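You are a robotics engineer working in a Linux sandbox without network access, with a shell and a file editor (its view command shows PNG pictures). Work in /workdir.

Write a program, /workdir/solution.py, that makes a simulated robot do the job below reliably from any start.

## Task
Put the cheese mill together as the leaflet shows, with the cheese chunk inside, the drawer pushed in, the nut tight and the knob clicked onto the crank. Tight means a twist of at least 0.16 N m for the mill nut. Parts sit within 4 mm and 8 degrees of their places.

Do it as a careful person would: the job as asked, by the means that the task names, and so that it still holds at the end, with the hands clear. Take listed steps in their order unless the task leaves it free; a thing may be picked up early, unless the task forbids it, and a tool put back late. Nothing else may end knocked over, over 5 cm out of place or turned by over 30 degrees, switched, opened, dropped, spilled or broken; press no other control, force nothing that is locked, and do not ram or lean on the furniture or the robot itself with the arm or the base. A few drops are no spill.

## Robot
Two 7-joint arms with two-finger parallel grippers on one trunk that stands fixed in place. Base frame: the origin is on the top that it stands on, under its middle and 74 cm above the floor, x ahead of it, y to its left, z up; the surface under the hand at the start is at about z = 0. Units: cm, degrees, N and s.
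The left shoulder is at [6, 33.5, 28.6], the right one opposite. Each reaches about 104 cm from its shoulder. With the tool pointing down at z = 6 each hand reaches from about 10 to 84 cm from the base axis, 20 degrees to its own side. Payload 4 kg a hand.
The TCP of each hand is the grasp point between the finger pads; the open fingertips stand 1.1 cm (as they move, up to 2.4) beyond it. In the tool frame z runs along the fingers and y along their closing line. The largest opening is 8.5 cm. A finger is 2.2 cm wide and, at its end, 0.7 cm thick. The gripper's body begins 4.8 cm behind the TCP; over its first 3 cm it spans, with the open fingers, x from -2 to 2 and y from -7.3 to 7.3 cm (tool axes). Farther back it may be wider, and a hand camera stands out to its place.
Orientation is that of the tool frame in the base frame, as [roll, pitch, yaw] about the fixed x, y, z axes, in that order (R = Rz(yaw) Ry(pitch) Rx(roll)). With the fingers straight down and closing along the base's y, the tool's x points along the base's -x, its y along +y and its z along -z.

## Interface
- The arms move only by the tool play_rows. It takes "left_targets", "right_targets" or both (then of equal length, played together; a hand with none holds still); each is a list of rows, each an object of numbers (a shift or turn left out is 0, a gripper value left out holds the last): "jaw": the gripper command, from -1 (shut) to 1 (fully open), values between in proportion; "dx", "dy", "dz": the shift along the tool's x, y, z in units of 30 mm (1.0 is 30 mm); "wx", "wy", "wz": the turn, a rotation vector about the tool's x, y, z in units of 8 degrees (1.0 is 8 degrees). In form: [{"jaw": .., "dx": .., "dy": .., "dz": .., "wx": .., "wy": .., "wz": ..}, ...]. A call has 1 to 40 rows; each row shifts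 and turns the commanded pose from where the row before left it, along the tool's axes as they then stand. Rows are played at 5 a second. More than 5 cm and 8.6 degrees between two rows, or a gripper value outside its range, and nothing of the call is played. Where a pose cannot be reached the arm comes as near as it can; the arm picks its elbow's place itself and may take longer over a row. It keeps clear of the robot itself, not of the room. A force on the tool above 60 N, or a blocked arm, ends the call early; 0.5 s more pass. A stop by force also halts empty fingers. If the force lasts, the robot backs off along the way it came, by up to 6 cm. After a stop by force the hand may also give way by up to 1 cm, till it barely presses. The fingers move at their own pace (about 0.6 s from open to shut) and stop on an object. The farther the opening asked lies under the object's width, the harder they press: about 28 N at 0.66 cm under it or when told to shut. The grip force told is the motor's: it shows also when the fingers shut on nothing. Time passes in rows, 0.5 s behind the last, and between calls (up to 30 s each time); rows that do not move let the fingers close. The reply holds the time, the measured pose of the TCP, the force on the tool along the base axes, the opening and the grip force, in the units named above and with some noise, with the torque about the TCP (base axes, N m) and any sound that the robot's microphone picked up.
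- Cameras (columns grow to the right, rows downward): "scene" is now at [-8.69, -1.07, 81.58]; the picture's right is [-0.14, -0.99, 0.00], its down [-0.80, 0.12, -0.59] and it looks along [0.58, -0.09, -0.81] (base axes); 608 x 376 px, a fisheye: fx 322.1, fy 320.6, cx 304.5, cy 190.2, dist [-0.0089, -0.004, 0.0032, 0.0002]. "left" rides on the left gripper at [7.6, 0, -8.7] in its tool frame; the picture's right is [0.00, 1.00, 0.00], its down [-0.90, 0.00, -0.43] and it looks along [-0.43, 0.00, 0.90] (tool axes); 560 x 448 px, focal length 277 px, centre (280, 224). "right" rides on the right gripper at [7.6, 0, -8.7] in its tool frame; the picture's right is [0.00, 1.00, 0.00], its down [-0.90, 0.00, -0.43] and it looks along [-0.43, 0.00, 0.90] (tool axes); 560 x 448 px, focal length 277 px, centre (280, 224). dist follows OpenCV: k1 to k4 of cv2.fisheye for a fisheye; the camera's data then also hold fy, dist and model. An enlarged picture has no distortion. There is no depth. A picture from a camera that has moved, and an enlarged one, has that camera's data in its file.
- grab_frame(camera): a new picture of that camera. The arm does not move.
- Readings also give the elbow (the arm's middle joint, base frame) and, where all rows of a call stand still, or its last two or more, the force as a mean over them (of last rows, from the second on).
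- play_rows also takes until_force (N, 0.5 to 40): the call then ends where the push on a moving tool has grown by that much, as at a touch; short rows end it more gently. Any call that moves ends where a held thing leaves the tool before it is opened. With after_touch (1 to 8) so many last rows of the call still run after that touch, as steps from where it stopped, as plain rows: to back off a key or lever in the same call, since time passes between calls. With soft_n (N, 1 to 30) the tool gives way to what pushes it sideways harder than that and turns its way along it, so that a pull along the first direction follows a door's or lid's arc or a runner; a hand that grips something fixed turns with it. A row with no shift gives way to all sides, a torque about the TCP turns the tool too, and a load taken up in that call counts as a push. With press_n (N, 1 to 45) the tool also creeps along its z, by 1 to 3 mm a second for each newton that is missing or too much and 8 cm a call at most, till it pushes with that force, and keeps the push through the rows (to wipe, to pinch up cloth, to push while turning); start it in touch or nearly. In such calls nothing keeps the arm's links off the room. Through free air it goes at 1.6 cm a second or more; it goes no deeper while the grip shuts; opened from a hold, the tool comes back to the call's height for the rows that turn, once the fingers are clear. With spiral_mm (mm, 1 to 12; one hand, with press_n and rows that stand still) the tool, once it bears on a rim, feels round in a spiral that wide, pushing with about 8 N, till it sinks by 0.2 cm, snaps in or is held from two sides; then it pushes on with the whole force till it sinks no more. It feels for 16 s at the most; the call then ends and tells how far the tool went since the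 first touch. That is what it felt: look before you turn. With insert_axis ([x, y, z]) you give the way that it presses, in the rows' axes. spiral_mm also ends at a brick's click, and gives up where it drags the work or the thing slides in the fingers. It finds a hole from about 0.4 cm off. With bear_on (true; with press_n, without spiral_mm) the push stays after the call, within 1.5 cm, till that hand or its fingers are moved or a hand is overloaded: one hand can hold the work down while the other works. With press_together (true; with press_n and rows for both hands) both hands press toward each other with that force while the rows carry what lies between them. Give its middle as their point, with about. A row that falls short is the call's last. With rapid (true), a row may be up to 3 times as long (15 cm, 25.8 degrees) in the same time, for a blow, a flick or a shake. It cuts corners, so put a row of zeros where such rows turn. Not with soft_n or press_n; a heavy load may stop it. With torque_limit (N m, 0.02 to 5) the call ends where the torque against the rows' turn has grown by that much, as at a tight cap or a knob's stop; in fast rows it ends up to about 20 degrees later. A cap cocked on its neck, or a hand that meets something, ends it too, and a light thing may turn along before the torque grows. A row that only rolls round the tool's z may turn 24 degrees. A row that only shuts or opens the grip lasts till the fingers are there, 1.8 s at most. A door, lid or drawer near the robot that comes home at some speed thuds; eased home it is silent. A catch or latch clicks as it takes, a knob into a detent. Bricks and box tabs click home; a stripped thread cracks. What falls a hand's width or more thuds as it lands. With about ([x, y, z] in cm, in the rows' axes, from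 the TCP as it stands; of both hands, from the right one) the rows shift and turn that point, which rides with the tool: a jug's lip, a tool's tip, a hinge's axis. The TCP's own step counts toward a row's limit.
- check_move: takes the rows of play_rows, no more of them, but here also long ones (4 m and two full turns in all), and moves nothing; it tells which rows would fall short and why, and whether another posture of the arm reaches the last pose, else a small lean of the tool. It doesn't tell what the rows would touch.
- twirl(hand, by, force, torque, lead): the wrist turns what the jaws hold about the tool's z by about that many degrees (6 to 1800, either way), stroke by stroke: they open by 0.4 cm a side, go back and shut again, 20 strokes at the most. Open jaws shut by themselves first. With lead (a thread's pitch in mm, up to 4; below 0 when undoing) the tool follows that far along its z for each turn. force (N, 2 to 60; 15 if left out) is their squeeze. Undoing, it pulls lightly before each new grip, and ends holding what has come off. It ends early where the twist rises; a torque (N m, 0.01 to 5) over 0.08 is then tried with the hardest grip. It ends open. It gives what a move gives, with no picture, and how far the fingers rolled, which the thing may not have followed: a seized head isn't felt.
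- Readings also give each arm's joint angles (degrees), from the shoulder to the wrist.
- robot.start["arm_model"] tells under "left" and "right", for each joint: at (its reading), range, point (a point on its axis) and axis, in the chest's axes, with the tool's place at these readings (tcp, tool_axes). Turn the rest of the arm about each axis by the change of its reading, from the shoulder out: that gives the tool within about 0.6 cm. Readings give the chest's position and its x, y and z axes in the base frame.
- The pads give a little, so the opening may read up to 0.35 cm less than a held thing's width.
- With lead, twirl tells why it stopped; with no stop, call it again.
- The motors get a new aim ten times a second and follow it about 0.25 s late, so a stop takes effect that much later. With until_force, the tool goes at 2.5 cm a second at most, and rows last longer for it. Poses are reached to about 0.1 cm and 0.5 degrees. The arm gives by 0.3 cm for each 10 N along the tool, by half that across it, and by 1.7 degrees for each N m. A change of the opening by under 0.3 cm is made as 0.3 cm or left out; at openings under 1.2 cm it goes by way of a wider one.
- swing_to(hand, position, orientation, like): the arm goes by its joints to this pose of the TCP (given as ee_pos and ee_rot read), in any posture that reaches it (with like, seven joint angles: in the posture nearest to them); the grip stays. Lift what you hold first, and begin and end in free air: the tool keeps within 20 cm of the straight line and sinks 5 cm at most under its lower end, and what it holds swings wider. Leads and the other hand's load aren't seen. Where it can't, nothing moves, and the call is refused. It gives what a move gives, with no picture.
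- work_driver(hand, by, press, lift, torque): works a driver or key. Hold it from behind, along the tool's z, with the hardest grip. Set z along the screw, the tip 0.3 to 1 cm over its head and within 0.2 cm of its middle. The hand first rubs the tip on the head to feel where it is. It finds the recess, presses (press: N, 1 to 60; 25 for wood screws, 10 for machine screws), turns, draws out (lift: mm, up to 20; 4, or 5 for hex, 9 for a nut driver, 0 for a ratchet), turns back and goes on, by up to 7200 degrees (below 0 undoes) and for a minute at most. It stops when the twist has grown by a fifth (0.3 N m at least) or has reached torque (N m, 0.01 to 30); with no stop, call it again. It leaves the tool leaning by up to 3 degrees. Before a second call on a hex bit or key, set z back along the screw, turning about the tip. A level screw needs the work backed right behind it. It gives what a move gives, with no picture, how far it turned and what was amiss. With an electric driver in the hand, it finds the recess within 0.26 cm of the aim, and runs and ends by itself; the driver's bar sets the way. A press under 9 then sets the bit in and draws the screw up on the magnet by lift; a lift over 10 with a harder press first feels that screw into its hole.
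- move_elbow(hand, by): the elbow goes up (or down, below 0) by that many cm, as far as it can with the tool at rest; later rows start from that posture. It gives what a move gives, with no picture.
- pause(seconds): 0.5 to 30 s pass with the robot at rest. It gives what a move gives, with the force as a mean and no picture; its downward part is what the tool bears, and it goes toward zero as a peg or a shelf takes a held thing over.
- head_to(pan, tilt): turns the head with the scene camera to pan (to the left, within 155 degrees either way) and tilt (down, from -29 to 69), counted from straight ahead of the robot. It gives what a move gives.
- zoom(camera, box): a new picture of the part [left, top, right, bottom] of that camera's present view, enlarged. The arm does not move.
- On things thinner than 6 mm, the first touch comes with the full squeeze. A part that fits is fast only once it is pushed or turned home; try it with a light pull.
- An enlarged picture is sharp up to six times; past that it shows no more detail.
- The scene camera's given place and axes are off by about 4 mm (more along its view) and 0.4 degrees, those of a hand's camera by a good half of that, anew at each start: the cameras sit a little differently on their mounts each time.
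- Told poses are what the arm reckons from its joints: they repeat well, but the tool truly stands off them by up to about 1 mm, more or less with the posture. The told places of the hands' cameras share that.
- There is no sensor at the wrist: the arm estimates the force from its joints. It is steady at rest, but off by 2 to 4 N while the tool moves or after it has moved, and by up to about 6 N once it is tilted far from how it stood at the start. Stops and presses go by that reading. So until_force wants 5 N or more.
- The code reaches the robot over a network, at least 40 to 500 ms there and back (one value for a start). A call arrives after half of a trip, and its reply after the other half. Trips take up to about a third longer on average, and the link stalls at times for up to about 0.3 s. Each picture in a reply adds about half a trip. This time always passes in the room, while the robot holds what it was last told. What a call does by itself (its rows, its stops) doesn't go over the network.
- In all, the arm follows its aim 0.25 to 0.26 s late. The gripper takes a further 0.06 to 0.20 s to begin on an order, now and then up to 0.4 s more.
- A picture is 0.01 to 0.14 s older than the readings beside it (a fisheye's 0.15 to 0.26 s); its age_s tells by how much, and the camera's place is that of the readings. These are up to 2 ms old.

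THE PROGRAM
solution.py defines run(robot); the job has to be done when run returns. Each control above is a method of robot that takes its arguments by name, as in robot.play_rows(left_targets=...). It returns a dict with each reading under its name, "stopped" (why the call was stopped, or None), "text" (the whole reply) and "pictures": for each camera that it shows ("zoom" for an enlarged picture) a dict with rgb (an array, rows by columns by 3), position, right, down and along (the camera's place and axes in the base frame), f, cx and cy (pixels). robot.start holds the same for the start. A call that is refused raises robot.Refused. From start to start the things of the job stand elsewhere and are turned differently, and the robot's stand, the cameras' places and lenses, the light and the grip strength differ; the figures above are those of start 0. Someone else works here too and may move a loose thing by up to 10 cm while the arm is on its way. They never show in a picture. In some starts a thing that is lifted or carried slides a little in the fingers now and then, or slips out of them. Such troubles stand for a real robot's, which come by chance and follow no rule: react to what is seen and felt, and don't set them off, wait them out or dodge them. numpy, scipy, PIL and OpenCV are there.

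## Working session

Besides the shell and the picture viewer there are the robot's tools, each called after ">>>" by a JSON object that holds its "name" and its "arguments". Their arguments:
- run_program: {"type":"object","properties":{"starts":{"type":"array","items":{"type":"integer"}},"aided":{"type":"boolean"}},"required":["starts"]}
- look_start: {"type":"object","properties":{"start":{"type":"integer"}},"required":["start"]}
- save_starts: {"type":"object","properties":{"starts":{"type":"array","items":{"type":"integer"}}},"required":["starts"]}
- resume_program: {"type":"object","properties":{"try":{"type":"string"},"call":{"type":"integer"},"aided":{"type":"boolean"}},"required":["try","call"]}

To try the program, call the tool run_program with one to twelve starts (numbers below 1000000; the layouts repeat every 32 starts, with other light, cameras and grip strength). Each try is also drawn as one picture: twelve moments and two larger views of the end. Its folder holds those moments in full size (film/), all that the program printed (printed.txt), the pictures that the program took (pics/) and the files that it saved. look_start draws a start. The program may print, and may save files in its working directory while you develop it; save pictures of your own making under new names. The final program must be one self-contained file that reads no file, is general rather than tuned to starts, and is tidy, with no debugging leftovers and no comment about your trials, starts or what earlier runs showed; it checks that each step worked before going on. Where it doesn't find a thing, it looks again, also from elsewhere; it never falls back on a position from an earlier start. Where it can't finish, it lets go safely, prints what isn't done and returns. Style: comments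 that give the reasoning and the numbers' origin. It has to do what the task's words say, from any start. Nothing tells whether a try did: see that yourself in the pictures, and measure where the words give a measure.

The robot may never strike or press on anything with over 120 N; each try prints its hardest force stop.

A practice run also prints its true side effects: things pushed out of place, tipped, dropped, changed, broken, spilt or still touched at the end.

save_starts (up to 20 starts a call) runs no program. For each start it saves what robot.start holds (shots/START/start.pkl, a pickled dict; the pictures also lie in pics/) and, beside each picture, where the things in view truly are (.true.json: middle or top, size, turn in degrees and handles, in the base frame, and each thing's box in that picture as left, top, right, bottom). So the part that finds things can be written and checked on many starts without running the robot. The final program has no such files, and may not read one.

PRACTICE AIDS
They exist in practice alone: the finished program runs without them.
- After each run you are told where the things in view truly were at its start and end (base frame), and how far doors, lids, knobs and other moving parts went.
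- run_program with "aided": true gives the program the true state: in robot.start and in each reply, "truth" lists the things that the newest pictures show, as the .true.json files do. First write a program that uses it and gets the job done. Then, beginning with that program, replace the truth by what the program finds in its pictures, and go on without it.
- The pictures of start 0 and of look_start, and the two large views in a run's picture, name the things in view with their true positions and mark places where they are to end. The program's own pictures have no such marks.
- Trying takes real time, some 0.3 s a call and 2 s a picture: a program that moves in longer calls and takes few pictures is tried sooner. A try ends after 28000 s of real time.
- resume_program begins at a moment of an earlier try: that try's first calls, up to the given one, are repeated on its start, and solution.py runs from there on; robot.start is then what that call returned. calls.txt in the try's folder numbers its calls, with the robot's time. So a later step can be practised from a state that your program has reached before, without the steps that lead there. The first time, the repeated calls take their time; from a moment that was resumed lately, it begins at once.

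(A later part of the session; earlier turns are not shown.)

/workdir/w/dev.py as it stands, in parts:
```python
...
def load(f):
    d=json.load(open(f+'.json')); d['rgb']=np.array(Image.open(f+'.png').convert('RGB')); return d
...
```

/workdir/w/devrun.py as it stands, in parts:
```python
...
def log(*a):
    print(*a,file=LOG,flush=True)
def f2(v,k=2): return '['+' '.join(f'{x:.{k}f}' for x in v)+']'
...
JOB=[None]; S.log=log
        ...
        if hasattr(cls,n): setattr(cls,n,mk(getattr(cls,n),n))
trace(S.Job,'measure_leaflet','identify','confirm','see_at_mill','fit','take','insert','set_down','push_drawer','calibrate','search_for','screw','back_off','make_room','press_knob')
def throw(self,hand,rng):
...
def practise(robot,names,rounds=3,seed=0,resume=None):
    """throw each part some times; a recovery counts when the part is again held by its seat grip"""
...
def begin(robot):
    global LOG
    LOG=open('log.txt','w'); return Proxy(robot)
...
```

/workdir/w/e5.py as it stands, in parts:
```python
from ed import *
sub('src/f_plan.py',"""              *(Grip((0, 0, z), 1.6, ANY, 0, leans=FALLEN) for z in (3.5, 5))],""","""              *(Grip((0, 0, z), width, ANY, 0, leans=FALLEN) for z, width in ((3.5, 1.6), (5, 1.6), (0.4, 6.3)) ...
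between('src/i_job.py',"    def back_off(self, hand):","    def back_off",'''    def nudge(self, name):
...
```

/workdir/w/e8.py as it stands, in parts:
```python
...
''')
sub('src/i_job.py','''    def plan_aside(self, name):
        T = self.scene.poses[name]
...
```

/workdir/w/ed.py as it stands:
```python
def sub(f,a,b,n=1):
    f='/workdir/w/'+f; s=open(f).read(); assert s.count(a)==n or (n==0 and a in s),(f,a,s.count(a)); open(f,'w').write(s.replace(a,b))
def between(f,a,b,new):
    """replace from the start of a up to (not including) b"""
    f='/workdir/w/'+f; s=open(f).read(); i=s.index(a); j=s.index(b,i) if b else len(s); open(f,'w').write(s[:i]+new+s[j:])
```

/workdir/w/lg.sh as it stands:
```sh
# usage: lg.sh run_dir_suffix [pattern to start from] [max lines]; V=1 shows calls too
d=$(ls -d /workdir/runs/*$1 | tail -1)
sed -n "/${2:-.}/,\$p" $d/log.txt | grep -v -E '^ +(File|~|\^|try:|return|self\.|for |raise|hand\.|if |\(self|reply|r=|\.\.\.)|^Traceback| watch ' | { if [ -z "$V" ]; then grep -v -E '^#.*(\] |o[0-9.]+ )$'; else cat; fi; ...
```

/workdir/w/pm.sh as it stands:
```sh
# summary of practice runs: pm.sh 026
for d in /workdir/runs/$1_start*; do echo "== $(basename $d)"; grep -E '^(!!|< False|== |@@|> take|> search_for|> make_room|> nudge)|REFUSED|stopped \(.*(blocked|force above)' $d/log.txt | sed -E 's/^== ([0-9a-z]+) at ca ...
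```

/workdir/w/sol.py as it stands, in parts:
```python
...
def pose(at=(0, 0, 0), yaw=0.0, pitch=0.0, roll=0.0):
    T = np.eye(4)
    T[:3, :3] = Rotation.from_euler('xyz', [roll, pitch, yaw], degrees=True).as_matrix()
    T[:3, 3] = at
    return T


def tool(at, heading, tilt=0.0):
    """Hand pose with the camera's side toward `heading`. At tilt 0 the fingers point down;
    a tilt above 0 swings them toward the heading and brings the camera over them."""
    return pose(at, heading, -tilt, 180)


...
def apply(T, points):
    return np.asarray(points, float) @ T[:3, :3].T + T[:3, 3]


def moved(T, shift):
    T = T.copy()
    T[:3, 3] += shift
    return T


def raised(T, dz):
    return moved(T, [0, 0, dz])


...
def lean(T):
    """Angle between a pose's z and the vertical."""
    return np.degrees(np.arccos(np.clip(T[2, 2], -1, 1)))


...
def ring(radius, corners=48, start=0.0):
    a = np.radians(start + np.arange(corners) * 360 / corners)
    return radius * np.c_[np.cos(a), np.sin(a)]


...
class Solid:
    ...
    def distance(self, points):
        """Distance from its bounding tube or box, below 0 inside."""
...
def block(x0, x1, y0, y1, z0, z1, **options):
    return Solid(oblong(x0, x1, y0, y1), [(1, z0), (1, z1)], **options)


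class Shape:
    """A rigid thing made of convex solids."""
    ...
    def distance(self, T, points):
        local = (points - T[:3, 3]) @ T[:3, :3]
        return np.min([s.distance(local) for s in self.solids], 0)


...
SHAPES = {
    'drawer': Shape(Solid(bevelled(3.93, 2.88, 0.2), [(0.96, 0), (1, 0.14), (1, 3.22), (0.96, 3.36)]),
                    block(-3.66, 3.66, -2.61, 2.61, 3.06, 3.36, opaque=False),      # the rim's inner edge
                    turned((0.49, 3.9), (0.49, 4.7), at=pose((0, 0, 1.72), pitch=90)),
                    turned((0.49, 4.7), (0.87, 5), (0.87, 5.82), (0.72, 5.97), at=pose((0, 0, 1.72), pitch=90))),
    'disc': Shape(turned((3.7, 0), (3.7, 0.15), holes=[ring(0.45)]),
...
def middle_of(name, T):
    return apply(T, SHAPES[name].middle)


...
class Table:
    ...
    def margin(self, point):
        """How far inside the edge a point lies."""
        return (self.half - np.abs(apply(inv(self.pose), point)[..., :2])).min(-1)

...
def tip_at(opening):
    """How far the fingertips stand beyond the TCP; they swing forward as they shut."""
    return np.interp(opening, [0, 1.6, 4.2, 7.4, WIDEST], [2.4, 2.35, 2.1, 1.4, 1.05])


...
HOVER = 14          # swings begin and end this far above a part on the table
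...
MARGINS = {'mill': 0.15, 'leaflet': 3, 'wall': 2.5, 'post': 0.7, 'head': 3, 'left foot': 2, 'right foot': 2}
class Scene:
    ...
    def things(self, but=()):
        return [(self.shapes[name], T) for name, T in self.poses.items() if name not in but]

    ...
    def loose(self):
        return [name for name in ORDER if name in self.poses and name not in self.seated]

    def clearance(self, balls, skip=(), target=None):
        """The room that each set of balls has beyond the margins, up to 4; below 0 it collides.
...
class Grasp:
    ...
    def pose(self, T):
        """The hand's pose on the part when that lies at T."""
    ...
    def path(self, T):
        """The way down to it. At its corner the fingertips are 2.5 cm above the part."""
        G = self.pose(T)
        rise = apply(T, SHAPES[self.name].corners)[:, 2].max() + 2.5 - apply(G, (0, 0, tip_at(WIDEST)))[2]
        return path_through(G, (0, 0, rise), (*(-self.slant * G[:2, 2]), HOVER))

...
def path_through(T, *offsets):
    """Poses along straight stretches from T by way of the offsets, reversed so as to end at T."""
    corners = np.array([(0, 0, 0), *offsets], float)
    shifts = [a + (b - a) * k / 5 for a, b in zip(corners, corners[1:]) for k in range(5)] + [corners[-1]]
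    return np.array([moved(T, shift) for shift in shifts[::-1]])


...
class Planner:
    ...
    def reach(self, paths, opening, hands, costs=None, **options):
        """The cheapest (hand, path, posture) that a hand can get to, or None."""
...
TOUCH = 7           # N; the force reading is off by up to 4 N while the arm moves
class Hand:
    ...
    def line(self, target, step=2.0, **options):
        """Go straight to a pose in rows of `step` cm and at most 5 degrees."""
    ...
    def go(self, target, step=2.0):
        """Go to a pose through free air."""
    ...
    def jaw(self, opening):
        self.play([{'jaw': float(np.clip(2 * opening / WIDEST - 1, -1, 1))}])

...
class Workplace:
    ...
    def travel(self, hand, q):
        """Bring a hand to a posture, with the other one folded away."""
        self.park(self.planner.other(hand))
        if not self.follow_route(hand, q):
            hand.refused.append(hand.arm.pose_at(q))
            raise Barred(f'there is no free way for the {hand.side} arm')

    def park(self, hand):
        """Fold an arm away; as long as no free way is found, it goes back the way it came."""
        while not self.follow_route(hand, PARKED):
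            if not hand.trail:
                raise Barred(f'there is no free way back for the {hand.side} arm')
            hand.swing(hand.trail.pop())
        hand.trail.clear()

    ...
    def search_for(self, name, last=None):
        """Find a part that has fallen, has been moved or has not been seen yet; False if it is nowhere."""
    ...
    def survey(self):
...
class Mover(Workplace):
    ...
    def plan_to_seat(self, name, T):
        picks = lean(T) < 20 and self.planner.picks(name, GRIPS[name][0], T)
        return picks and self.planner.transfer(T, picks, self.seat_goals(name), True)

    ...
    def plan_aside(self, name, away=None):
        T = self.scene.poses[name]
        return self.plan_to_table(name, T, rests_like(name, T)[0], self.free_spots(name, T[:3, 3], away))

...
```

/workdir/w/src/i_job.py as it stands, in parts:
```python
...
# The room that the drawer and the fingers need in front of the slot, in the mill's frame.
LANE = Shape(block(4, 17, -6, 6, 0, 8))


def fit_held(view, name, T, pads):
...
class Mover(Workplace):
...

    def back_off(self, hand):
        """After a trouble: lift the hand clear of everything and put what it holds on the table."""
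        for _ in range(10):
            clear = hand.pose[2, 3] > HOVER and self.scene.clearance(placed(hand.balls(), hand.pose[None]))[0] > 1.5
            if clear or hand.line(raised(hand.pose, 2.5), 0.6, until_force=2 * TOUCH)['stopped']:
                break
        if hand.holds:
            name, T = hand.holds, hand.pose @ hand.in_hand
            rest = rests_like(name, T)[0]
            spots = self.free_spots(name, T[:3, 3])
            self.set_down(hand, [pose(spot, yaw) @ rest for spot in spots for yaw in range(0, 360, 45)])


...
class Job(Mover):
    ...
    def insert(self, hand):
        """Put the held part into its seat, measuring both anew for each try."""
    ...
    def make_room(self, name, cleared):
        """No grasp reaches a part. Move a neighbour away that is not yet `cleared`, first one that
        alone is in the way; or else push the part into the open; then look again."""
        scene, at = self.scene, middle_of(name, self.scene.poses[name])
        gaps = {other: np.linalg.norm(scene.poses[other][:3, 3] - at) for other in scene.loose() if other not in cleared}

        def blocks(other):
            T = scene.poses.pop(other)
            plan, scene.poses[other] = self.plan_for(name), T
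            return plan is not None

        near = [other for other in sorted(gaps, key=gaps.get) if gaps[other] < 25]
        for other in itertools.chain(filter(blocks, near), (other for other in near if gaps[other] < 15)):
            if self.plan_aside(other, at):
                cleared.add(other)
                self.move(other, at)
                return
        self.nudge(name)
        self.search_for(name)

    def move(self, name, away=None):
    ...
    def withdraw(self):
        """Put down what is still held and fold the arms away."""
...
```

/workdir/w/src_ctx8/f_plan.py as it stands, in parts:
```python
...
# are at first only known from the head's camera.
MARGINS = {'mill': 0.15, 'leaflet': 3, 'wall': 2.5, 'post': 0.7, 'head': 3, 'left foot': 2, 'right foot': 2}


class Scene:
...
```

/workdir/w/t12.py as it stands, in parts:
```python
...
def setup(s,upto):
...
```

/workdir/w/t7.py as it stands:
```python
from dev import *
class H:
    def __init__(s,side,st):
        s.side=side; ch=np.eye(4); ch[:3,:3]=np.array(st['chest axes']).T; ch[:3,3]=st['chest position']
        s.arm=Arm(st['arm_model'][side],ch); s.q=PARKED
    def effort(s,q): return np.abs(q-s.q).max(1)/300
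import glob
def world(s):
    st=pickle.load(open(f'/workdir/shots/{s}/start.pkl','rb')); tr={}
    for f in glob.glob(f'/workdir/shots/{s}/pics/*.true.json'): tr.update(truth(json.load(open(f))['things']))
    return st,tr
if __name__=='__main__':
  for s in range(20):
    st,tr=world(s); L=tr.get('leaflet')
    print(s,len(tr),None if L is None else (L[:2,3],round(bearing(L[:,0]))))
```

```bash
cd /workdir/w && sed -n 1,16p t12.py | cut -c1-200; cat > t45.py <<'EOF'
from t12 import *
rng=np.random.default_rng(int(sys.argv[1])); out=[]
for k in range(int(sys.argv[2])):
    s=rng.integers(20); n=ORDER[rng.integers(9)]; W,sc=setup(s,n)
    a,b=sc.poses[n][:3,3]*[1,1,0],sc.poses['mill'][:3,3]
    R=RESTS[n][0] if rng.random()<.4 else RESTS[n][rng.integers(1,len(RESTS[n]))]
    spot=a+(b-a)*rng.uniform(0,.7); way=pose(yaw=rng.uniform(0,360))[:3,0]; yaw=rng.uniform(0,360)
    far=abs(rng.normal())*(25 if n=='barrel' and lean(R)>20 else 8)
    def gap(p):
        P=apply(pose(p,yaw)@R,SHAPES[n].points)
        return min(sh.distance(T,P).min() for sh,T in sc.things(but=[n,'head']))
    if gap(spot)<0: continue
    for d in np.arange(0,far,.3):
        if gap(spot+.3*way)<0.05: break
        spot=spot+.3*way
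    if sc.table.margin(spot)<3: continue
    sc.poses[n]=pose(spot,yaw)@R; T=sc.poses[n]
    def ok(): return bool(W.plan_to_seat(n,T) or W.plan_aside(n))
    res='ok'
    if not ok():
        keep=dict(sc.poses); res='NONE'
        for o in sc.loose():
            if o!=n: del sc.poses[o]
        if ok(): res='neighbour'
        else:
            sc.margins={k:.6*v for k,v in sc.margins.items()}
            if ok(): res='cut'
        sc.poses.update(keep)
        P=apply(T,SHAPES[n].points); near=sorted((round(sc.shapes[o].distance(U,P).min(),1),o) for o,U in sc.poses.items() if o!=n)[:2]
        print(s,n,round(lean(T)),spot[:2].round(),res,near,flush=True)
        out.append((s,n,T,res))
    else: out.append((s,n,T,res))
pickle.dump(out,open(f'/tmp/mc{sys.argv[1]}.pkl','wb'))
import collections; print(collections.Counter(o[3] for o in out))
EOF
export OMP_NUM_THREADS=1; (timeout 560 python3 t45.py 1 170 > /tmp/a.txt 2>&1 & timeout 560 python3 t45.py 2 170 > /tmp/b.txt 2>&1; wait); cat /tmp/a.txt /tmp/b.txt | sed 's/np.float64//g' | grep -v neighbour\ | head -70
```

```text
from t7 import *
class Fake:
    def __init__(s,st): s.start=st
def setup(s,upto):
    st,_=world(s); P,table,tr=pickle.load(open(f'/tmp/scene{s}.pkl','rb'))
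    W=Job(Fake(st)); sc=W.scene; sc.poses.update(P); sc.table=table; sc.shapes['wall']=table.wall_behind(P['leaflet'])[0]
    for n in ORDER:
        if n in tr and n in ('cheese','knob'): sc.poses[n]=tr[n]
    for h in W.hands: h.q=PARKED
    sc.margins['leaflet']=1
    if 'leaflet' in tr: sc.poses['leaflet']=tr['leaflet']
    for n in ORDER[:ORDER.index(upto)]: sc.poses[n]=sc.seat(n); sc.seated.add(n)
    return W,sc
if __name__=='__main__':
  for a in sys.argv[1:]:
    s,n=a.split(':'); W,sc=setup(int(s),n); T=sc.poses[n]
16 crank 90 [ 56. -17.] cut [((0.1), 'leaflet'), ((2.8), 'mill')]
19 cheese 90 [89.  1.] NONE [((30.2), 'mill'), ((31.0), 'leaflet')]
0 crank 174 [ 7. -4.] NONE [((2.8), 'post'), ((13.7), 'mill')]
10 disc 153 [ 97. -10.] NONE [((15.1), 'leaflet'), ((17.2), 'cheese')]
18 cheese 90 [70. -0.] NONE [((0.2), 'mill'), ((4.2), 'drawer')]
10 cheese 90 [69. -8.] NONE [((0.1), 'mill'), ((4.9), 'drawer')]
Counter({'ok': 107, 'NONE': 5, 'neighbour': 2, 'cut': 1})
7 nut 90 [30. -8.] NONE [((0.1), 'mill'), ((4.1), 'drawer')]
17 barrel 90 [59. 19.] cut [((1.1), 'leaflet'), ((8.3), 'wall')]
18 nut 90 [ 34. -17.] NONE [((0.2), 'leaflet'), ((13.7), 'knob')]
18 barrel 90 [100. -21.] NONE [((17.1), 'wall'), ((20.1), 'leaflet')]
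17 cheese 90 [12. 29.] cut [((0.3), 'left foot'), ((22.7), 'mill')]
19 nut 90 [ 53. -21.] cut [((0.2), 'leaflet'), ((9.8), 'mill')]
Counter({'ok': 95, 'NONE': 3, 'cut': 3, 'neighbour': 3})
```

```bash
cd /workdir/w && cat > e9.py <<'EOF'
from ed import *
between('src/i_job.py',"    def back_off(self, hand):","    def back_off",'''    def plan_drag(self, name):
        """A way for shut fingertips to come down on a part's middle and draw it toward the open:
        (hand, path, posture), or None."""
        scene, T = self.scene, self.scene.poses[name]
        middle, points = middle_of(name, T), apply(T, SHAPES[name].points)
        top = np.r_[middle[:2], points[np.linalg.norm((points - middle)[:, :2], axis=1) < 1.2, 2].max(initial=0)]
        paths, costs = [], []
        for way in np.c_[ring(DRAG, 12), np.zeros(12)]:
            balls = np.c_[points, np.zeros(len(points))] + np.linspace([0, 0, 0.5, 0], [*way[:2], 0.5, 0], 4)[:, None]
            room = scene.clearance(balls, skip=[name])
            if room.min() < min(room[0], 0) - 0.3 or scene.table.margin(middle + way) < DRAG:
                continue
            for heading, tilt in itertools.product(range(0, 360, 30), (0, 20, 35, 50)):
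                # It is the lower corner of the tilted fingertips (2.2 wide) that touches.
                start = tool(top, heading, tilt) @ pose((1.1 * (tilt > 0), 0, -tip_at(0)))
                paths.append(path_through(moved(start, way + [0, 0, 0.2]), -way, [0, 0, HOVER] - way))
                costs.append(np.linalg.norm(middle + way - scene.poses['mill'][:3, 3]) / 10 - room[-1] / 2 + tilt / 50)
        return self.planner.reach(paths, 0, self.hands, costs, skip=[name]) if paths and top[2] > 0 else None

    def drag(self, name, hand, path, posture):
        """The fingertips grip better than the table, so a light press takes the part along."""
        hand.jaw(0)
        self.travel(hand, posture)
        hand.go(raised(path[5], 1.5))
        hand.line(raised(path[5], -0.8), 0.15, until_force=TOUCH)
        self.scene.handled.add(name)
        way = (path[-1] - path[5])[:3, 3]
        hand.line(moved(hand.pose, way), 0.3, press_n=TOUCH, insert_axis=(-hand.pose[2, :3]).tolist())
        hand.go(raised(hand.pose, 2), 0.3)
        hand.go(raised(path[-1], HOVER))
        self.scene.poses[name] = moved(self.scene.poses[name], way)

''')
sub('src/i_job.py',"""LANE = Shape(block(4, 17, -6, 6, 0, 8))
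""","""LANE = Shape(block(4, 17, -6, 6, 0, 8))
DRAG = 7        # how far a part is drawn out of a spot where no grasp reaches it: half the hand's span
""")
sub('src/i_job.py',"""        self.nudge(name)
        self.search_for(name)
""","""        way = self.plan_drag(name)
        if way:
            self.drag(name, *way)
        else:
            scene.margins.update({thing: 0.6 * scene.margins[thing] for thing in ('wall', 'left foot', 'right foot')
                                  if scene.margins[thing] == MARGINS[thing]})
        self.search_for(name)
""")
sub('src/i_job.py',"""alone is in the way; or else push the part into the open; then look again.""","""alone is in the way; or else draw the part into the open, or else keep less far from
        what is fixed; then look again.""")
EOF
python3 e9.py && sh build.sh && cat > t46.py <<'EOF'
from t12 import *
for f in (1,2):
  for s,n,T,res in pickle.load(open(f'/tmp/mc{f}.pkl','rb')):
    if res in('NONE','cut'):
        W,sc=setup(s,n); sc.poses[n]=T; t0=time.time(); line=f'{s} {n} {lean(T):.0f} {T[:2,3].round()} {res}:'
        for k in range(3):
            w=W.plan_drag(n)
            if not w: line+=' no drag'; break
            way=(w[1][-1]-w[1][5])[:3,3]; sc.poses[n]=moved(sc.poses[n],way); line+=f' drag {way[:2].round()} tilt {180-lean(w[1][0]):.0f}'
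            if W.plan_aside(n): line+=' OK'; break
        print(line,round(time.time()-t0),flush=True)
EOF
OMP_NUM_THREADS=1 python3 t46.py 2>&1 | tail -20
```

```text
16 crank 90 [ 55. -20.] cut: drag [-6.  4.] tilt 0 OK 1
19 cheese 90 [88. -0.] NONE: drag [-7.  0.] tilt 50 OK 1
0 crank 174 [ 7. -7.] NONE: no drag 0
10 disc 153 [ 97. -10.] NONE: drag [-4.  6.] tilt 50 OK 1
18 cheese 90 [69.  1.] NONE: drag [6. 3.] tilt 20 OK 1
10 cheese 90 [69. -7.] NONE: drag [-4. -6.] tilt 0 OK 1
7 nut 90 [30. -8.] NONE: drag [ 4. -6.] tilt 35 OK 1
17 barrel 90 [61. 22.] cut: drag [-4.  6.] tilt 35 OK 1
18 nut 90 [ 34. -17.] NONE: drag [4. 6.] tilt 0 OK 1
18 barrel 90 [103. -20.] NONE: drag [-4.  6.] tilt 50 OK 0
17 cheese 90 [11. 31.] cut: no drag 0
19 nut 90 [ 53. -21.] cut: drag [-4.  6.] tilt 0 OK 1
```

```bash
cd /workdir/w && cat > e10.py <<'EOF'
from ed import *
sub('src/i_job.py',"""            scene.margins.update({thing: 0.6 * scene.margins[thing] for thing in ('wall', 'left foot', 'right foot')
                                  if scene.margins[thing] == MARGINS[thing]})
""","""            scene.margins.update(LEAST_MARGINS)
""")
sub('src/f_plan.py',"""'left foot': 2, 'right foot': 2}
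""","""'left foot': 2, 'right foot': 2}
LEAST_MARGINS = {'wall': 1.5, 'left foot': 1.2, 'right foot': 1.2}      # a little over that error
""")
EOF
python3 e10.py && sh build.sh && cat >> devrun.py <<'EOF'
def dragtest(robot,names):
    robot=begin(robot); job=S.Job(robot); job.survey(); JOB[0]=job
    for n in names:
        try:
            job.search_for(n); a=S.middle_of(n,job.scene.poses[n]); w=job.plan_drag(n)
            if not w: log('@@ no drag',n); continue
            job.drag(n,*w); job.search_for(n)
            log('@@ drag',n,'tilt',round(180-S.lean(w[1][0])),'asked',f2((w[1][-1]-w[1][5])[:3,3],1),'went',f2(S.middle_of(n,job.scene.poses[n])-a,1),'lean',round(S.lean(job.scene.poses[n])))
        except Exception as e: log(traceback.format_exc()); log('@@ FAILED',repr(e)[:100])
    job.withdraw()
EOF
sed -i "s/'make_room','press_knob'/'make_room','press_knob','drag'/" devrun.py; cat /workdir/solution.py; cat > /workdir/solution.py <<'EOF'
import sys
sys.path.insert(0,'/workdir/w')
import devrun
def run(robot):
    devrun.dragtest(robot,['knob','disc','crank','cheese','nut'])
EOF
```

```text
import sys
sys.path.insert(0,'/workdir/w')
import devrun
def run(robot):
    devrun.practise(robot,['disc','plate','crank','lid'],3)
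```

>>> {"name": "run_program", "arguments": {"starts": [3,10], "aided": true}}

```text
start 3: the program ran to its end; ended at 515 s after 171 calls; force stops 0; side effects: none; picture: runs/028_start3/film.png
truly, at the start (base frame, cm): mill drawer middle [28.7, 7.3, 1.7], turned 32.0 degrees; grating disc middle [10.7, 14.7, 0.8], turned 32.0 degrees; cheese chunk middle [24.8, 31.0, 1.7], turned 33.0 degrees; mill barrel middle [50.2, 20.8, 3.5], turned -73.0 degrees; press plate middle [34.4, -23.3, 3.3], turned 113.0 degrees; mill lid middle [31.4, -34.9, 1.3], turned 34.0 degrees; mill crank middle [15.5, -6.0, 0.9], turned 128.0 degrees; crank knob middle [18.0, -27.9, 1.3], turned 170.0 degrees; mill nut middle [21.7, -34.6, 0.7], turned 134.0 degrees; leaflet middle [52.1, -10.2, 13.3], turned -86.0 degrees
truly, at the end (base frame, cm): mill drawer middle [28.7, 7.3, 1.7], turned 32.0 degrees; grating disc middle [14.0, 9.7, 0.8], turned 31.0 degrees; cheese chunk middle [24.8, 24.3, 1.7], turned 33.0 degrees; mill barrel middle [50.2, 20.8, 3.5], turned -73.0 degrees; press plate middle [34.4, -23.3, 3.3], turned 113.0 degrees; mill lid middle [31.4, -34.9, 1.3], turned 34.0 degrees; mill crank middle [15.5, -13.1, 0.9], turned 127.0 degrees; crank knob middle [16.4, -26.3, 1.2], turned -8.0 degrees; mill nut middle [25.1, -28.4, 0.7], turned 134.0 degrees

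start 10: the program ran to its end; ended at 399 s after 149 calls; force stops 0; side effects: none; picture: runs/028_start10/film.png
truly, at the start (base frame, cm): mill drawer middle [62.7, 13.4, 1.7], turned 42.0 degrees; grating disc middle [100.6, -6.5, 0.8], turned 87.0 degrees; cheese chunk middle [74.0, -12.3, 1.7], turned -47.0 degrees; mill barrel middle [75.7, 2.5, 3.5], turned 165.0 degrees; press plate middle [43.4, 6.7, 3.3], turned 129.0 degrees; mill lid middle [31.1, -7.5, 1.3], turned -82.0 degrees; mill crank middle [43.6, -10.9, 0.9], turned 6.0 degrees; crank knob middle [31.2, 13.8, 1.3], turned -135.0 degrees; mill nut middle [48.1, -2.8, 0.7], turned 126.0 degrees; leaflet middle [60.7, -30.8, 13.3], turned -177.0 degrees
truly, at the end (base frame, cm): mill drawer middle [62.7, 13.4, 1.7], turned 42.0 degrees; grating disc middle [100.6, -6.5, 0.8], turned 87.0 degrees; cheese chunk middle [77.5, -6.5, 1.7], turned -47.0 degrees; mill barrel middle [75.7, 2.5, 3.5], turned 165.0 degrees; press plate middle [43.4, 6.7, 3.3], turned 129.0 degrees; mill lid middle [31.1, -7.5, 1.3], turned -82.0 degrees; mill crank middle [49.4, -14.3, 0.9], turned 6.0 degrees; crank knob middle [30.2, 11.3, 1.6], turned -81.0 degrees; mill nut middle [42.1, -6.1, 0.7], turned 126.0 degrees
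```

```bash
cd /workdir && grep -h -E '^@@|press_n|!!' runs/028_start*/log.txt | cut -c1-330; grep -h ident[0-9] runs/028_start*/log.txt | cut -c1-120
```

```text
#45 t133 r 24r {'press_n': 7, 'insert_axis': [1.0842021724855044e-19, -0.001745328365898323, 0.9999984769132877]} [31.18 6.91 3.51] [179.9 0.0 90.1] F[0 1 1] o0.0 
@@ drag knob tilt 0 asked [0.0 -7.0 0.0] went [-1.1 -2.5 0.3] lean 180
@@ no drag disc
#82 t229 l 24r {'press_n': 7, 'insert_axis': [0.0017453283658983088, -1.2246063538223773e-16, 0.9999984769132877]} [49.50 -14.48 3.01] [179.9 0.0 -29.9] F[-2 4 9] o0.0 
@@ drag crank tilt 0 asked [6.1 -3.5 0.0] went [5.9 -3.4 0.0] lean 0
#110 t312 r 24r {'press_n': 7, 'insert_axis': [-0.3420201433256687, 0.0032801393766215686, 0.9396868958568905]} [77.64 -6.50 6.00] [-179.8 -20.1 -30.3] F[-2 -4 6] o0.0 
@@ drag cheese tilt 20 asked [3.5 6.1 0.0] went [3.5 5.9 -0.0] lean 0
#136 t372 r 24r {'press_n': 7, 'insert_axis': [-0.0017453283658983084, 0.0017453257076118795, 0.999996953828895]} [42.16 -6.08 3.79] [179.9 -0.4 59.8] F[1 2 6] o0.0 
@@ drag nut tilt 0 asked [-6.1 -3.5 0.0] went [-6.0 -3.3 0.0] lean 1
#44 t139 l 24r {'press_n': 7, 'insert_axis': [-0.3502073812594674, 1.3877787807814457e-16, 0.9366721892483976]} [23.86 -24.92 2.66] [179.9 -20.7 -90.1] F[-6 -2 6] o0.0 
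@@ drag knob tilt 20 asked [6.1 3.5 0.0] went [-1.6 1.6 -0.1] lean 75
#72 t218 r 24r {'press_n': 7, 'insert_axis': [-0.003490651415223732, 1.2246359999755312e-16, 0.9999939076577904]} [14.32 8.85 3.99] [-179.5 -0.1 -0.1] F[0 2 11] o0.0 
@@ drag disc tilt 0 asked [3.5 -6.1 0.0] went [3.2 -5.0 -0.0] lean 0
#100 t304 l 24r {'press_n': 7, 'insert_axis': [0.001745328365898309, 1.22514845490862e-16, 0.9999984769132878]} [15.41 -13.18 2.99] [179.9 -0.1 -60.1] F[-3 -1 8] o0.0 
@@ drag crank tilt 0 asked [-0.0 -7.0 0.0] went [0.1 -7.2 -0.0] lean 0
#128 t395 r 24r {'press_n': 7, 'insert_axis': [-6.162975822039155e-33, 1.2246467991473532e-16, 0.9999999999999999]} [24.78 24.22 5.79] [-179.6 0.4 -59.8] F[-0 5 5] o0.0 
@@ drag cheese tilt 0 asked [0.0 -7.0 0.0] went [-0.0 -6.7 0.1] lean 0
#157 t484 l 24r {'press_n': 7, 'insert_axis': [-0.0, -0.005235963831419821, 0.9999862922474269]} [25.24 -28.74 3.83] [179.6 0.1 29.9] F[-2 0 7] o0.0 
@@ drag nut tilt 0 asked [3.5 6.1 0.0] went [3.4 6.1 0.0] lean 1
   ident1 knob sup 0.86 lean 94 low -0.05 [31.21 13.81 1.25] true [31.20 13.80 1.30]
   ident2 knob sup 0.88 lean 180 low -0.02 [30.15 11.28 1.53] true [30.20 11.30 1.60]
   ident3 disc sup 0.83 lean 1 low -0.08 [100.65 -6.44 0.77] true [100.60 -6.50 0.80]
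   ident4 crank sup 0.92 lean 0 low -0.07 [43.47 -10.90 0.90] true [43.60 -10.90 0.90]
   ident5 crank sup 0.92 lean 0 low -0.06 [49.33 -14.34 0.90] true [49.40 -14.30 0.90]
   ident6 cheese sup 0.89 lean 0 low -0.01 [73.97 -12.34 1.70] true [74.00 -12.30 1.70]
   ident7 cheese sup 0.90 lean 0 low -0.04 [77.48 -6.45 1.67] true [77.50 -6.50 1.70]
   ident8 nut sup 0.81 lean 3 low -0.02 [48.07 -2.83 0.73] true [48.10 -2.80 0.70]
   ident9 nut sup 0.81 lean 1 low 0.03 [42.10 -6.13 0.75] true [42.10 -6.10 0.70]
   ident1 knob sup 0.87 lean 94 low -0.08 [18.12 -27.98 1.22] true [18.00 -27.90 1.30]
   ident2 knob sup 0.90 lean 75 low -0.10 [16.51 -26.40 1.13] true [16.40 -26.30 1.20]
   ident3 disc sup 0.82 lean 0 low -0.02 [10.72 14.64 0.79] true [10.70 14.70 0.80]
   ident4 disc sup 0.82 lean 0 low -0.05 [13.97 9.65 0.78] true [14.00 9.70 0.80]
   ident5 crank sup 0.86 lean 1 low -0.13 [15.45 -6.12 0.86] true [15.50 -6.00 0.90]
   ident6 crank sup 0.75 lean 0 low -0.13 [15.59 -13.28 0.84] true [15.50 -13.10 0.90]
   ident7 cheese sup 0.92 lean 0 low -0.06 [24.85 30.92 1.65] true [24.80 31.00 1.70]
   ident8 cheese sup 0.99 lean 0 low 0.00 [24.84 24.26 1.71] true [24.80 24.30 1.70]
   ident9 nut sup 0.84 lean 1 low -0.08 [21.82 -34.65 0.64] true [21.70 -34.60 0.70]
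   ident10 nut sup 0.87 lean 1 low -0.06 [25.21 -28.54 0.66] true [25.10 -28.40 0.70]
```

```bash
cd /workdir
cat > /workdir/solution.py <<'EOF'
import sys
sys.path.insert(0,'/workdir/w')
import devrun
def run(robot):
    devrun.practise(robot,['drawer','cheese','nut','knob','barrel'],3)
EOF
```

```text
(no output)
```

>>> {"name": "run_program", "arguments": {"starts": [1,9,13,16], "aided": true}}

```text
start 1: the program ran to its end; ended at 3162 s after 1460 calls; force stops 0; side effects: none; picture: runs/029_start1/film.png
truly, at the start (base frame, cm): mill drawer middle [14.1, -0.1, 1.7], turned 116.0 degrees; grating disc middle [28.3, 21.4, 0.8], turned 7.0 degrees; cheese chunk middle [9.6, 16.5, 1.7], turned 40.0 degrees; mill barrel middle [41.6, 17.5, 3.5], turned 94.0 degrees; press plate middle [43.2, 2.7, 3.3], turned -141.0 degrees; mill lid middle [42.1, -14.2, 1.3], turned -55.0 degrees; mill crank middle [27.7, -29.1, 0.9], turned 4.0 degrees; crank knob middle [31.4, -19.4, 1.3], turned 56.0 degrees; mill nut middle [24.3, -18.8, 0.7], turned -58.0 degrees; leaflet middle [61.0, 3.9, 13.3], turned -91.0 degrees
truly, at the end (base frame, cm):

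start 9: the program ran to its end; ended at 1651 s after 802 calls; force stops 0; side effects: none; picture: runs/029_start9/film.png
truly, at the start (base frame, cm): mill drawer middle [49.0, 16.2, 1.7], turned 90.0 degrees; grating disc middle [64.5, 16.8, 0.8], turned -27.0 degrees; cheese chunk middle [81.6, 2.1, 1.7], turned 116.0 degrees; mill barrel middle [90.8, 0.5, 3.5], turned 103.0 degrees; press plate middle [42.9, -15.6, 3.3], turned -11.0 degrees; mill lid middle [68.3, -13.9, 1.3], turned -13.0 degrees; mill crank middle [28.1, 11.5, 0.9], turned -3.0 degrees; crank knob middle [41.6, 24.9, 1.3], turned -2.0 degrees; mill nut middle [38.2, 2.0, 0.7], turned -41.0 degrees; leaflet middle [60.0, -30.9, 13.3], turned 180.0 degrees
truly, at the end (base frame, cm): mill drawer middle [28.8, -13.0, 1.7], turned 90.0 degrees; grating disc middle [64.5, 16.8, 0.8], turned -27.0 degrees; cheese chunk middle [47.0, 14.9, 1.7], turned -135.0 degrees; mill barrel middle [80.8, 3.9, 3.5], turned 138.0 degrees; press plate middle [42.9, -15.6, 3.3], turned -11.0 degrees; mill lid middle [68.4, -13.9, 1.3], turned -13.0 degrees; mill crank middle [28.1, 11.5, 0.9], turned -3.0 degrees; crank knob middle [70.2, 28.5, 1.6], turned -61.0 degrees; mill nut middle [37.6, 2.9, 0.7], turned 132.0 degrees
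Trying again: there is no free way for the left arm.
Trying again: there is no free way for the left arm.
Trying again: the cheese slipped out of the fingers.

start 13: the program ran to its end; ended at 3047 s after 1382 calls; force stops 0; side effects: none; picture: runs/029_start13/film.png
truly, at the start (base frame, cm): mill drawer middle [35.3, 21.2, 1.7], turned -50.0 degrees; grating disc middle [24.1, 3.5, 0.8], turned -134.0 degrees; cheese chunk middle [8.9, 15.0, 1.7], turned 62.0 degrees; mill barrel middle [38.0, 9.5, 3.5], turned -86.0 degrees; press plate middle [24.9, -22.4, 3.3], turned -18.0 degrees; mill lid middle [33.2, -33.5, 1.3], turned -9.0 degrees; mill crank middle [14.0, -19.1, 0.9], turned -177.0 degrees; mill nut middle [49.1, -46.6, 0.7], turned 53.0 degrees; leaflet middle [59.0, -10.3, 13.3], turned -90.0 degrees
truly, at the end (base frame, cm): mill drawer middle [22.6, 21.3, 1.7], turned 45.0 degrees; grating disc middle [24.1, 3.5, 0.8], turned -134.0 degrees; cheese chunk middle [39.4, 11.1, 1.7], turned 45.0 degrees; mill barrel middle [33.2, -36.9, 3.5], turned 99.0 degrees; press plate middle [24.9, -22.4, 3.3], turned -18.0 degrees; mill lid middle [42.8, 21.4, 1.3], turned 105.0 degrees; mill crank middle [15.8, -20.8, 0.9], turned 178.0 degrees; crank knob middle [38.2, -25.9, 1.3], turned 106.0 degrees; mill nut middle [43.4, -41.2, 0.7], turned -89.0 degrees
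Trying again: the cheese slipped out of the fingers.
Trying again: the cheese slipped out of the fingers.
Trying again: the right arm did not end its swing: None.
Trying again: the right arm did not end its swing: None.
Trying again: the knob slipped out of the fingers.

start 16: the program ran to its end; ended at 2850 s after 1406 calls; force stops 0; side effects: none; picture: runs/029_start16/film.png
truly, at the start (base frame, cm): mill drawer middle [70.3, 14.9, 1.7], turned 5.0 degrees; grating disc middle [75.9, -7.2, 0.8], turned -96.0 degrees; cheese chunk middle [73.1, -15.8, 1.7], turned 164.0 degrees; mill barrel middle [80.4, 4.5, 3.5], turned -6.0 degrees; press plate middle [42.4, 3.5, 3.3], turned 30.0 degrees; mill lid middle [57.1, 17.4, 1.3], turned 94.0 degrees; mill crank middle [55.9, -13.4, 0.9], turned 148.0 degrees; crank knob middle [44.2, -8.3, 1.3], turned 146.0 degrees; mill nut middle [26.5, 15.3, 0.7], turned -132.0 degrees
truly, at the end (base frame, cm): mill drawer middle [86.8, 16.3, 1.7], turned -90.0 degrees; grating disc middle [75.9, -7.2, 0.8], turned -96.0 degrees; cheese chunk middle [91.3, -13.3, 0.9], turned 90.0 degrees; mill barrel middle [3.0, 19.4, 3.7], turned 167.0 degrees; press plate middle [42.4, 3.5, 3.3], turned 30.0 degrees; mill lid middle [57.1, 17.4, 1.3], turned 94.0 degrees; mill crank middle [55.9, -13.4, 0.9], turned 148.0 degrees; crank knob middle [43.8, -8.3, 1.6], turned 139.0 degrees; mill nut middle [49.8, 28.4, 0.7], turned -118.0 degrees
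Trying again: the drawer slipped out of the fingers.
Trying again: the drawer slipped out of the fingers.
Trying again: the cheese slipped out of the fingers.
Trying again: the cheese slipped out of the fingers.
Trying again: the nut slipped out of the fingers.
```

```bash
cd /workdir && sh w/pm.sh 029 | cut -c1-420
```

```text
== 029_start1
rw5.8t20T ok 
1drawer#44 S 2[17.0 -1.7 1.7] err 0.1 rw5.8t20T ok 
2drawer#70 S 2[19.5 -3.7 1.6] err 0.1 rw5.8t20T ok 
3drawer#95 S 10[21.4 -2.1 2.3] err 0.1 rw5.8t10T no rw5.8t10T no rw7.9t-20F lw7.9t-35F lw5.8t0T no lw5.8t0T no lw5.8t0T no lw5.8t0T no lw5.8t0T no lw5.8t0T no lw5.8t0T no lw5.8t0T no FAILED Trouble('the drawer could not be brought to its place') rw4.1t10T no rw4.1t10T ok 
4cheese#243 S 89[6.6 17.7 0.9] err 3.3 > make_room cheese  S rw4.1t10F rw4.1t-35F no rw4.1t-10F rw4.1t-35F no rw4.1t60F rw4.1t10T ok 
5cheese#369 S 90[5.7 9.2 0.8] err 8.4 rw4.1t-45F rw4.1t10T ok 
6cheese#420 S 90[5.1 14.2 0.8] err 5.1 rw4.1t60F no rw4.1t0F no rw4.1t60F no rw4.1t0F no rw4.1t60F rw4.1t10T ok lw2.66t0T ok 
7nut#514 S 1[24.4 -16.4 0.7] err 2.4 lw2.66t0T ok 
8nut#543 S no S no S no lw2.66t0T no lw2.66t0T no lw2.66t0T no lw2.66t0T no lw2.66t0T no lw2.66t0T no lw2.66t0T ok 
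9nut#901 S 0[24.1 -20.6 0.6] err 1.8 lw2.66t0T no lw2.66t0T no lw2.66t0T no lw2.66t0T no lw2.66t0T no lw2.66t0T no lw2.66t0T no lw2.66t0T no lw2.66t0T no lw2.66t0T no lw2.66t0T no lw2.66t0T no FAILED Trouble('the nut could not be brought to its place') lw2.5t60F lw2.5t0T ok 
10knob#1039 S 76[9.2 0.1 1.2] err 29.6 rw2.5t-35F rw2.5t0T ok 
11knob#1087 S 75[6.5 13.5 1.1] err 41.3 rw2.5t0F rw2.5t35F rw2.5t0T ok 
12knob#1155 S 75[0.4 23.5 1.2] err 52.9 rw2.5t45F #1181 REFUSED rw2.5t0T ok rw7.4t45T ok 
13barrel#1227 S no S no S no FAILED Trouble('the barrel could not be found') 
== 029_start13
lw5.8t-45F no rw5.8t0F no rw0.3t0F no rw5.8t0F no rw0.3t0F rw5.8t0T ok 
1drawer#86 S 0[23.9 18.2 1.7] err 0.1 rw5.8t0T ok 
2drawer#112 S 90[28.5 17.5 2.8] err 0.1 rw7.9t0F lw7.9t60F #159 REFUSED lw5.8t20T ok 
3drawer#185 S 0[30.7 27.4 1.6] err 0.2 lw5.8t35T ok rw4.1t0F rw4.1t10T ok 
4cheese#256 S 91[16.7 12.6 0.8] err 0.1 rw4.1t0F rw4.1t-35F no rw4.1t0F lw4.1t60F no lw4.1t0F no lw4.1t60F #340 REFUSED lw4.1t10T ok 
5cheese#365 S 89[45.3 18.1 0.8] err 0.2 lw4.1t60F lw4.1t10T ok 
6cheese#413 S 89[35.5 15.5 0.8] err 0.2 > make_room cheese  lw7.4t20F lw4.1t60F !! take : the cheese slipped out of the fingers S lw4.1t60F !! set_down : the cheese slipped out of the fingers S lw4.1t10T ok rw2.66t0T ok 
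7nut#535 S 1[45.7 -49.4 0.6] err 0.1 rw2.66t0T ok 
8nut#560 S 5[44.2 -52.3 0.5] err 0.2 rw2.66t0T ok 
9nut#586 S 0[31.7 -61.5 0.7] err 0.2 rw2.66t0T ok lw2.5t60F no lw2.5t-20F S no !! identify : the right arm did not end its swing: None !! search_for : the right arm did not end its swing: None !! take : the right arm did not end its swing: None S no !! identify : the right arm did not end its swing: None !! search_for : the right arm did not end its swing: None S no > make_room knob  lw7.4t20F rw2.5t35F rw2.5t0F !! t
10barrel#1262 S 0[8.7 -14.7 3.3] err 0.2 lw7.4t45T ok 
11barrel#1291 S 0[11.9 -11.5 3.3] err 0.2 lw7.4t45T ok 
12barrel#1322 S 82[14.7 -22.7 3.9] err 0.2 rw7.4t-45F #1350 REFUSED rw7.4t45T ok 
== 029_start16
lw5.8t0T ok 
1drawer#46 S 1[70.9 15.7 1.7] err 0.1 lw5.8t0T ok 
2drawer#72 S 1[73.1 13.1 1.7] err 0.0 lw5.8t0T ok 
3drawer#98 S 90[69.8 20.1 2.9] err 0.1 rw7.9t-45F !! set_down : the drawer slipped out of the fingers S lw5.8t35T !! take : the drawer slipped out of the fingers S lw5.8t35T ok lw4.1t35T ok 
4cheese#194 S 0[71.3 -13.7 1.6] err 0.1 rw4.1t20T ok 
5cheese#222 S 90[74.0 -13.9 0.9] err 0.1 lw4.1t-35F #249 REFUSED #251 REFUSED !! set_down : the cheese slipped out of the fingers S rw4.1t45F no rw4.1t45F rw4.1t35F !! take : the cheese slipped out of the fingers S rw4.1t35F no FAILED Trouble('the cheese could not be brought to its place') rw2.66t0T ok 
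6nut#487 S 3[29.5 15.4 0.6] err 0.1 rw2.66t0T ok 
7nut#513 S no 88[85.8 12.6 5.0] err 57.5 > make_room nut  lw7.4t20F > make_room nut  S lw2.66t0T !! take : the nut slipped out of the fingers S lw2.66t0T no lw2.66t0T no lw2.66t0T no lw2.66t0T no lw2.66t0T no lw2.66t0T ok 
8nut#713 S no 56[91.9 -42.7 1.5] err 72.7 > make_room nut  S lw2.66t0T no lw2.66t0T no lw2.66t0T no lw2.66t0T no lw2.66t0T no lw2.66t0T no lw2.66t0T ok rw2.5t60F rw2.5t0T ok 
9knob#925 S 75[34.5 -10.7 1.3] err 0.1 lw2.5t45F lw2.5t0T ok 
10knob#974 S 0[37.6 -6.3 1.5] err 0.1 lw2.5t0T ok 
11knob#1000 S no 94[21.6 -11.4 1.3] err 0.1 lw2.5t0F lw2.5t60F lw2.5t0T ok lw7.4t35T ok 
12barrel#1098 S 1[71.9 20.2 3.4] err 0.1 lw7.4t35T ok 
13barrel#1123 S 1[68.8 13.2 3.4] err 0.1 lw7.4t45T ok 
14barrel#1148 S 90[3.1 19.4 3.5] err 0.2 rw7.4t-20F no rw7.4t-20F S no rw7.4t-20F S no S no S rw7.4t-20F no rw7.4t-20F S no rw7.4t-20F no rw7.4t-20F no rw7.4t-20F no rw7.4t-20F S no rw7.4t-20F no rw7.4t-20F S no rw7.4t-20F no FAILED Trouble('the barrel could not be brought to its place') 
== 029_start9
rw5.8t0T ok 
1drawer#45 S 1[52.4 15.1 1.7] err 0.1 rw5.8t0T ok 
2drawer#76 S 1[54.3 10.7 1.7] err 0.1 rw5.8t0F rw5.8t0T ok 
3drawer#122 S 1[42.0 13.6 1.6] err 0.1 rw5.8t0T no rw5.8t0T no lw5.8t35T ok lw4.1t60F no lw4.1t35T ok 
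4cheese#181 S 89[80.5 5.2 0.9] err 0.1 lw4.1t45F #204 REFUSED #206 REFUSED #208 REFUSED !! set_down : there is no free way for the left arm lw4.1t-45F #230 REFUSED #231 REFUSED #232 REFUSED !! set_down : there is no free way for the left arm lw4.1t45F no lw4.1t35F no lw4.1t45F !! set_down : the cheese slipped out of the fingers S lw4.1t10T ok 
5cheese#297 S 90[48.1 17.3 0.6] err 0.3 lw4.1t-35F rw4.1t20T ok 
6cheese#345 S 89[41.7 4.9 0.6] err 0.3 lw4.1t60F lw4.1t35T ok lw2.66t0T ok 
7nut#415 S 0[37.6 2.9 0.7] err 0.1 lw2.66t0T no lw2.66t0T no lw2.66t0T no lw2.66t0T no lw2.66t0T no lw2.66t0T no lw2.66t0T no lw2.66t0T no lw2.66t0T no lw2.66t0T no lw2.66t0T no lw2.66t0T no FAILED Trouble('the nut could not be brought to its place') lw2.5t-45F lw2.5t0T ok 
8knob#553 S 75[42.3 32.1 1.2] err 0.1 lw2.5t-35F lw2.5t0T ok 
9knob#599 S 94[21.4 14.3 1.2] err 0.1 rw2.5t-45F lw2.5t0T ok 
10knob#648 S 73[66.6 36.8 1.1] err 0.1 lw2.5t-45F lw2.5t0T ok lw7.4t45T ok 
11barrel#716 S 0[80.6 -10.7 3.4] err 0.1 rw7.4t45T ok 
12barrel#742 S 1[79.4 -14.7 3.4] err 0.1 lw7.4t45T ok 
13barrel#769 S 0[76.3 -15.8 3.4] err 0.2 rw7.4t45T ok 
```

```bash
cd /workdir && V=1 W=170 sh w/lg.sh 029_start9 '== 7nut' 48 | tail -36
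```

```text
#426 t936 l swing_to  [41.14 0.77 16.37] [-179.9 0.2 -30.0] F[0 -2 -1] o8.52 q[44 31 2 93 -1 57 -11] 
   ident8 nut sup 0.68 lean 0 low -0.03 [37.63 2.94 0.68] true [37.60 2.90 0.70]
@@ lies lean 0 at [37.6 2.9 0.7] err 0.1
> take nut left w2.66 tilt 0 slant 0 seat True
#428 t945 l jaw-0.07  [41.14 0.78 16.37] [-179.9 0.2 -29.9] F[0 -2 -1] o3.96 
#429 t946 l swing_to  [37.55 2.96 16.50] [-179.9 0 -31.4] F[0 -1 0] o3.96 q[44 26 1 101 -1 53 -11] 
   fit135 inspect nut sup 0.80 seen 1.00 [37.63 2.84 -0.04] [-0.1 -0.3 -151.5] moved [0.04 -0.03 -0.01] 0.0deg err[0.03 -0.06 -0.04]
#432 t949 l 1r  [37.72 2.85 16.47] [-179.9 0.2 -31.4] F[-0 -0 0] o3.96 
#433 t951 l 6r  [37.63 2.79 4.98] [-179.9 0.2 -31.4] F[-0 -1 -0] o3.96 
   fit136 inspect nut sup 0.41 seen 1.00 [37.75 2.71 -0.05] [-0.1 -0.2 -151.5] moved [0.12 -0.13 -0.01] 0.0deg err[0.15 -0.19 -0.05]
#435 t954 l 6r  [37.64 2.87 16.49] [-179.9 0.1 -31.4] F[0 -2 -1] o3.96 
< False
> back_off left
> take nut left w2.66 tilt 0 slant 0 seat True
#436 t957 l jaw-0.07  [37.66 2.86 16.44] [-179.9 0.1 -31.4] F[0 -2 -1] o3.96 
   fit142 inspect nut sup 0.77 seen 1.00 [37.61 2.84 -0.04] [-0.1 -0.2 -151.5] moved [0.02 -0.02 -0.01] 0.0deg err[0.01 -0.06 -0.04]
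#439 t961 l 1r  [37.63 2.85 16.55] [-179.9 0.1 -31.4] F[0 -2 -1] o3.96 
#440 t963 l 6r  [37.63 2.80 4.81] [-179.9 0.3 -31.4] F[-0 -0 -1] o3.96 
   fit143 inspect nut sup 0.42 seen 1.00 [37.61 2.82 -0.05] [-0.1 -0.2 -151.5] moved [0.00 -0.02 -0.01] 0.0deg err[0.02 -0.08 -0.05]
#442 t965 l 6r  [37.58 2.85 16.58] [-179.9 0.1 -31.4] F[-1 -0 -1] o3.96 
< False
> back_off left
> take nut left w2.66 tilt 0 slant 0 seat True
#443 t969 l jaw-0.07  [37.57 2.84 16.57] [-179.9 0.1 -31.4] F[-1 -0 -1] o3.96 
   fit149 inspect nut sup 0.77 seen 1.00 [37.60 2.85 -0.06] [-0.1 -0.2 -151.5] moved [0.03 -0.02 -0.01] 0.0deg err[0 -0.05 -0.06]
#446 t972 l 1r  [37.57 2.86 16.49] [-179.9 0.2 -31.4] F[-0 -0 -1] o3.96 
#447 t974 l 6r  [37.61 2.84 4.91] [-179.9 0.2 -31.4] F[-2 1 -1] o3.96 
   fit150 inspect nut sup 0.42 seen 1.00 [37.63 2.84 -0.05] [-0.1 -0.2 -151.5] moved [0.04 -0.01 0] 0.0deg err[0.03 -0.06 -0.05]
#449 t977 l 6r  [37.64 2.87 16.57] [-179.9 0.1 -31.4] F[-0 0 -2] o3.96 
< False
> back_off left
> take nut left w2.66 tilt 0 slant 0 seat True
#450 t981 l jaw-0.07  [37.65 2.87 16.53] [-179.9 0.1 -31.4] F[-0 -0 -2] o3.96 
   fit156 inspect nut sup 0.79 seen 1.00 [37.62 2.83 -0.05] [-0.1 -0.2 -151.5] moved [0.03 -0.02 0] 0.0deg err[0.02 -0.07 -0.05]
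#453 t984 l 1r  [37.65 2.87 16.53] [-179.9 0.1 -31.4] F[-0 -0 -2] o3.96 
#454 t986 l 6r  [37.57 2.80 4.80] [-179.9 0.2 -31.4] F[-0 -1 1] o3.96 
```

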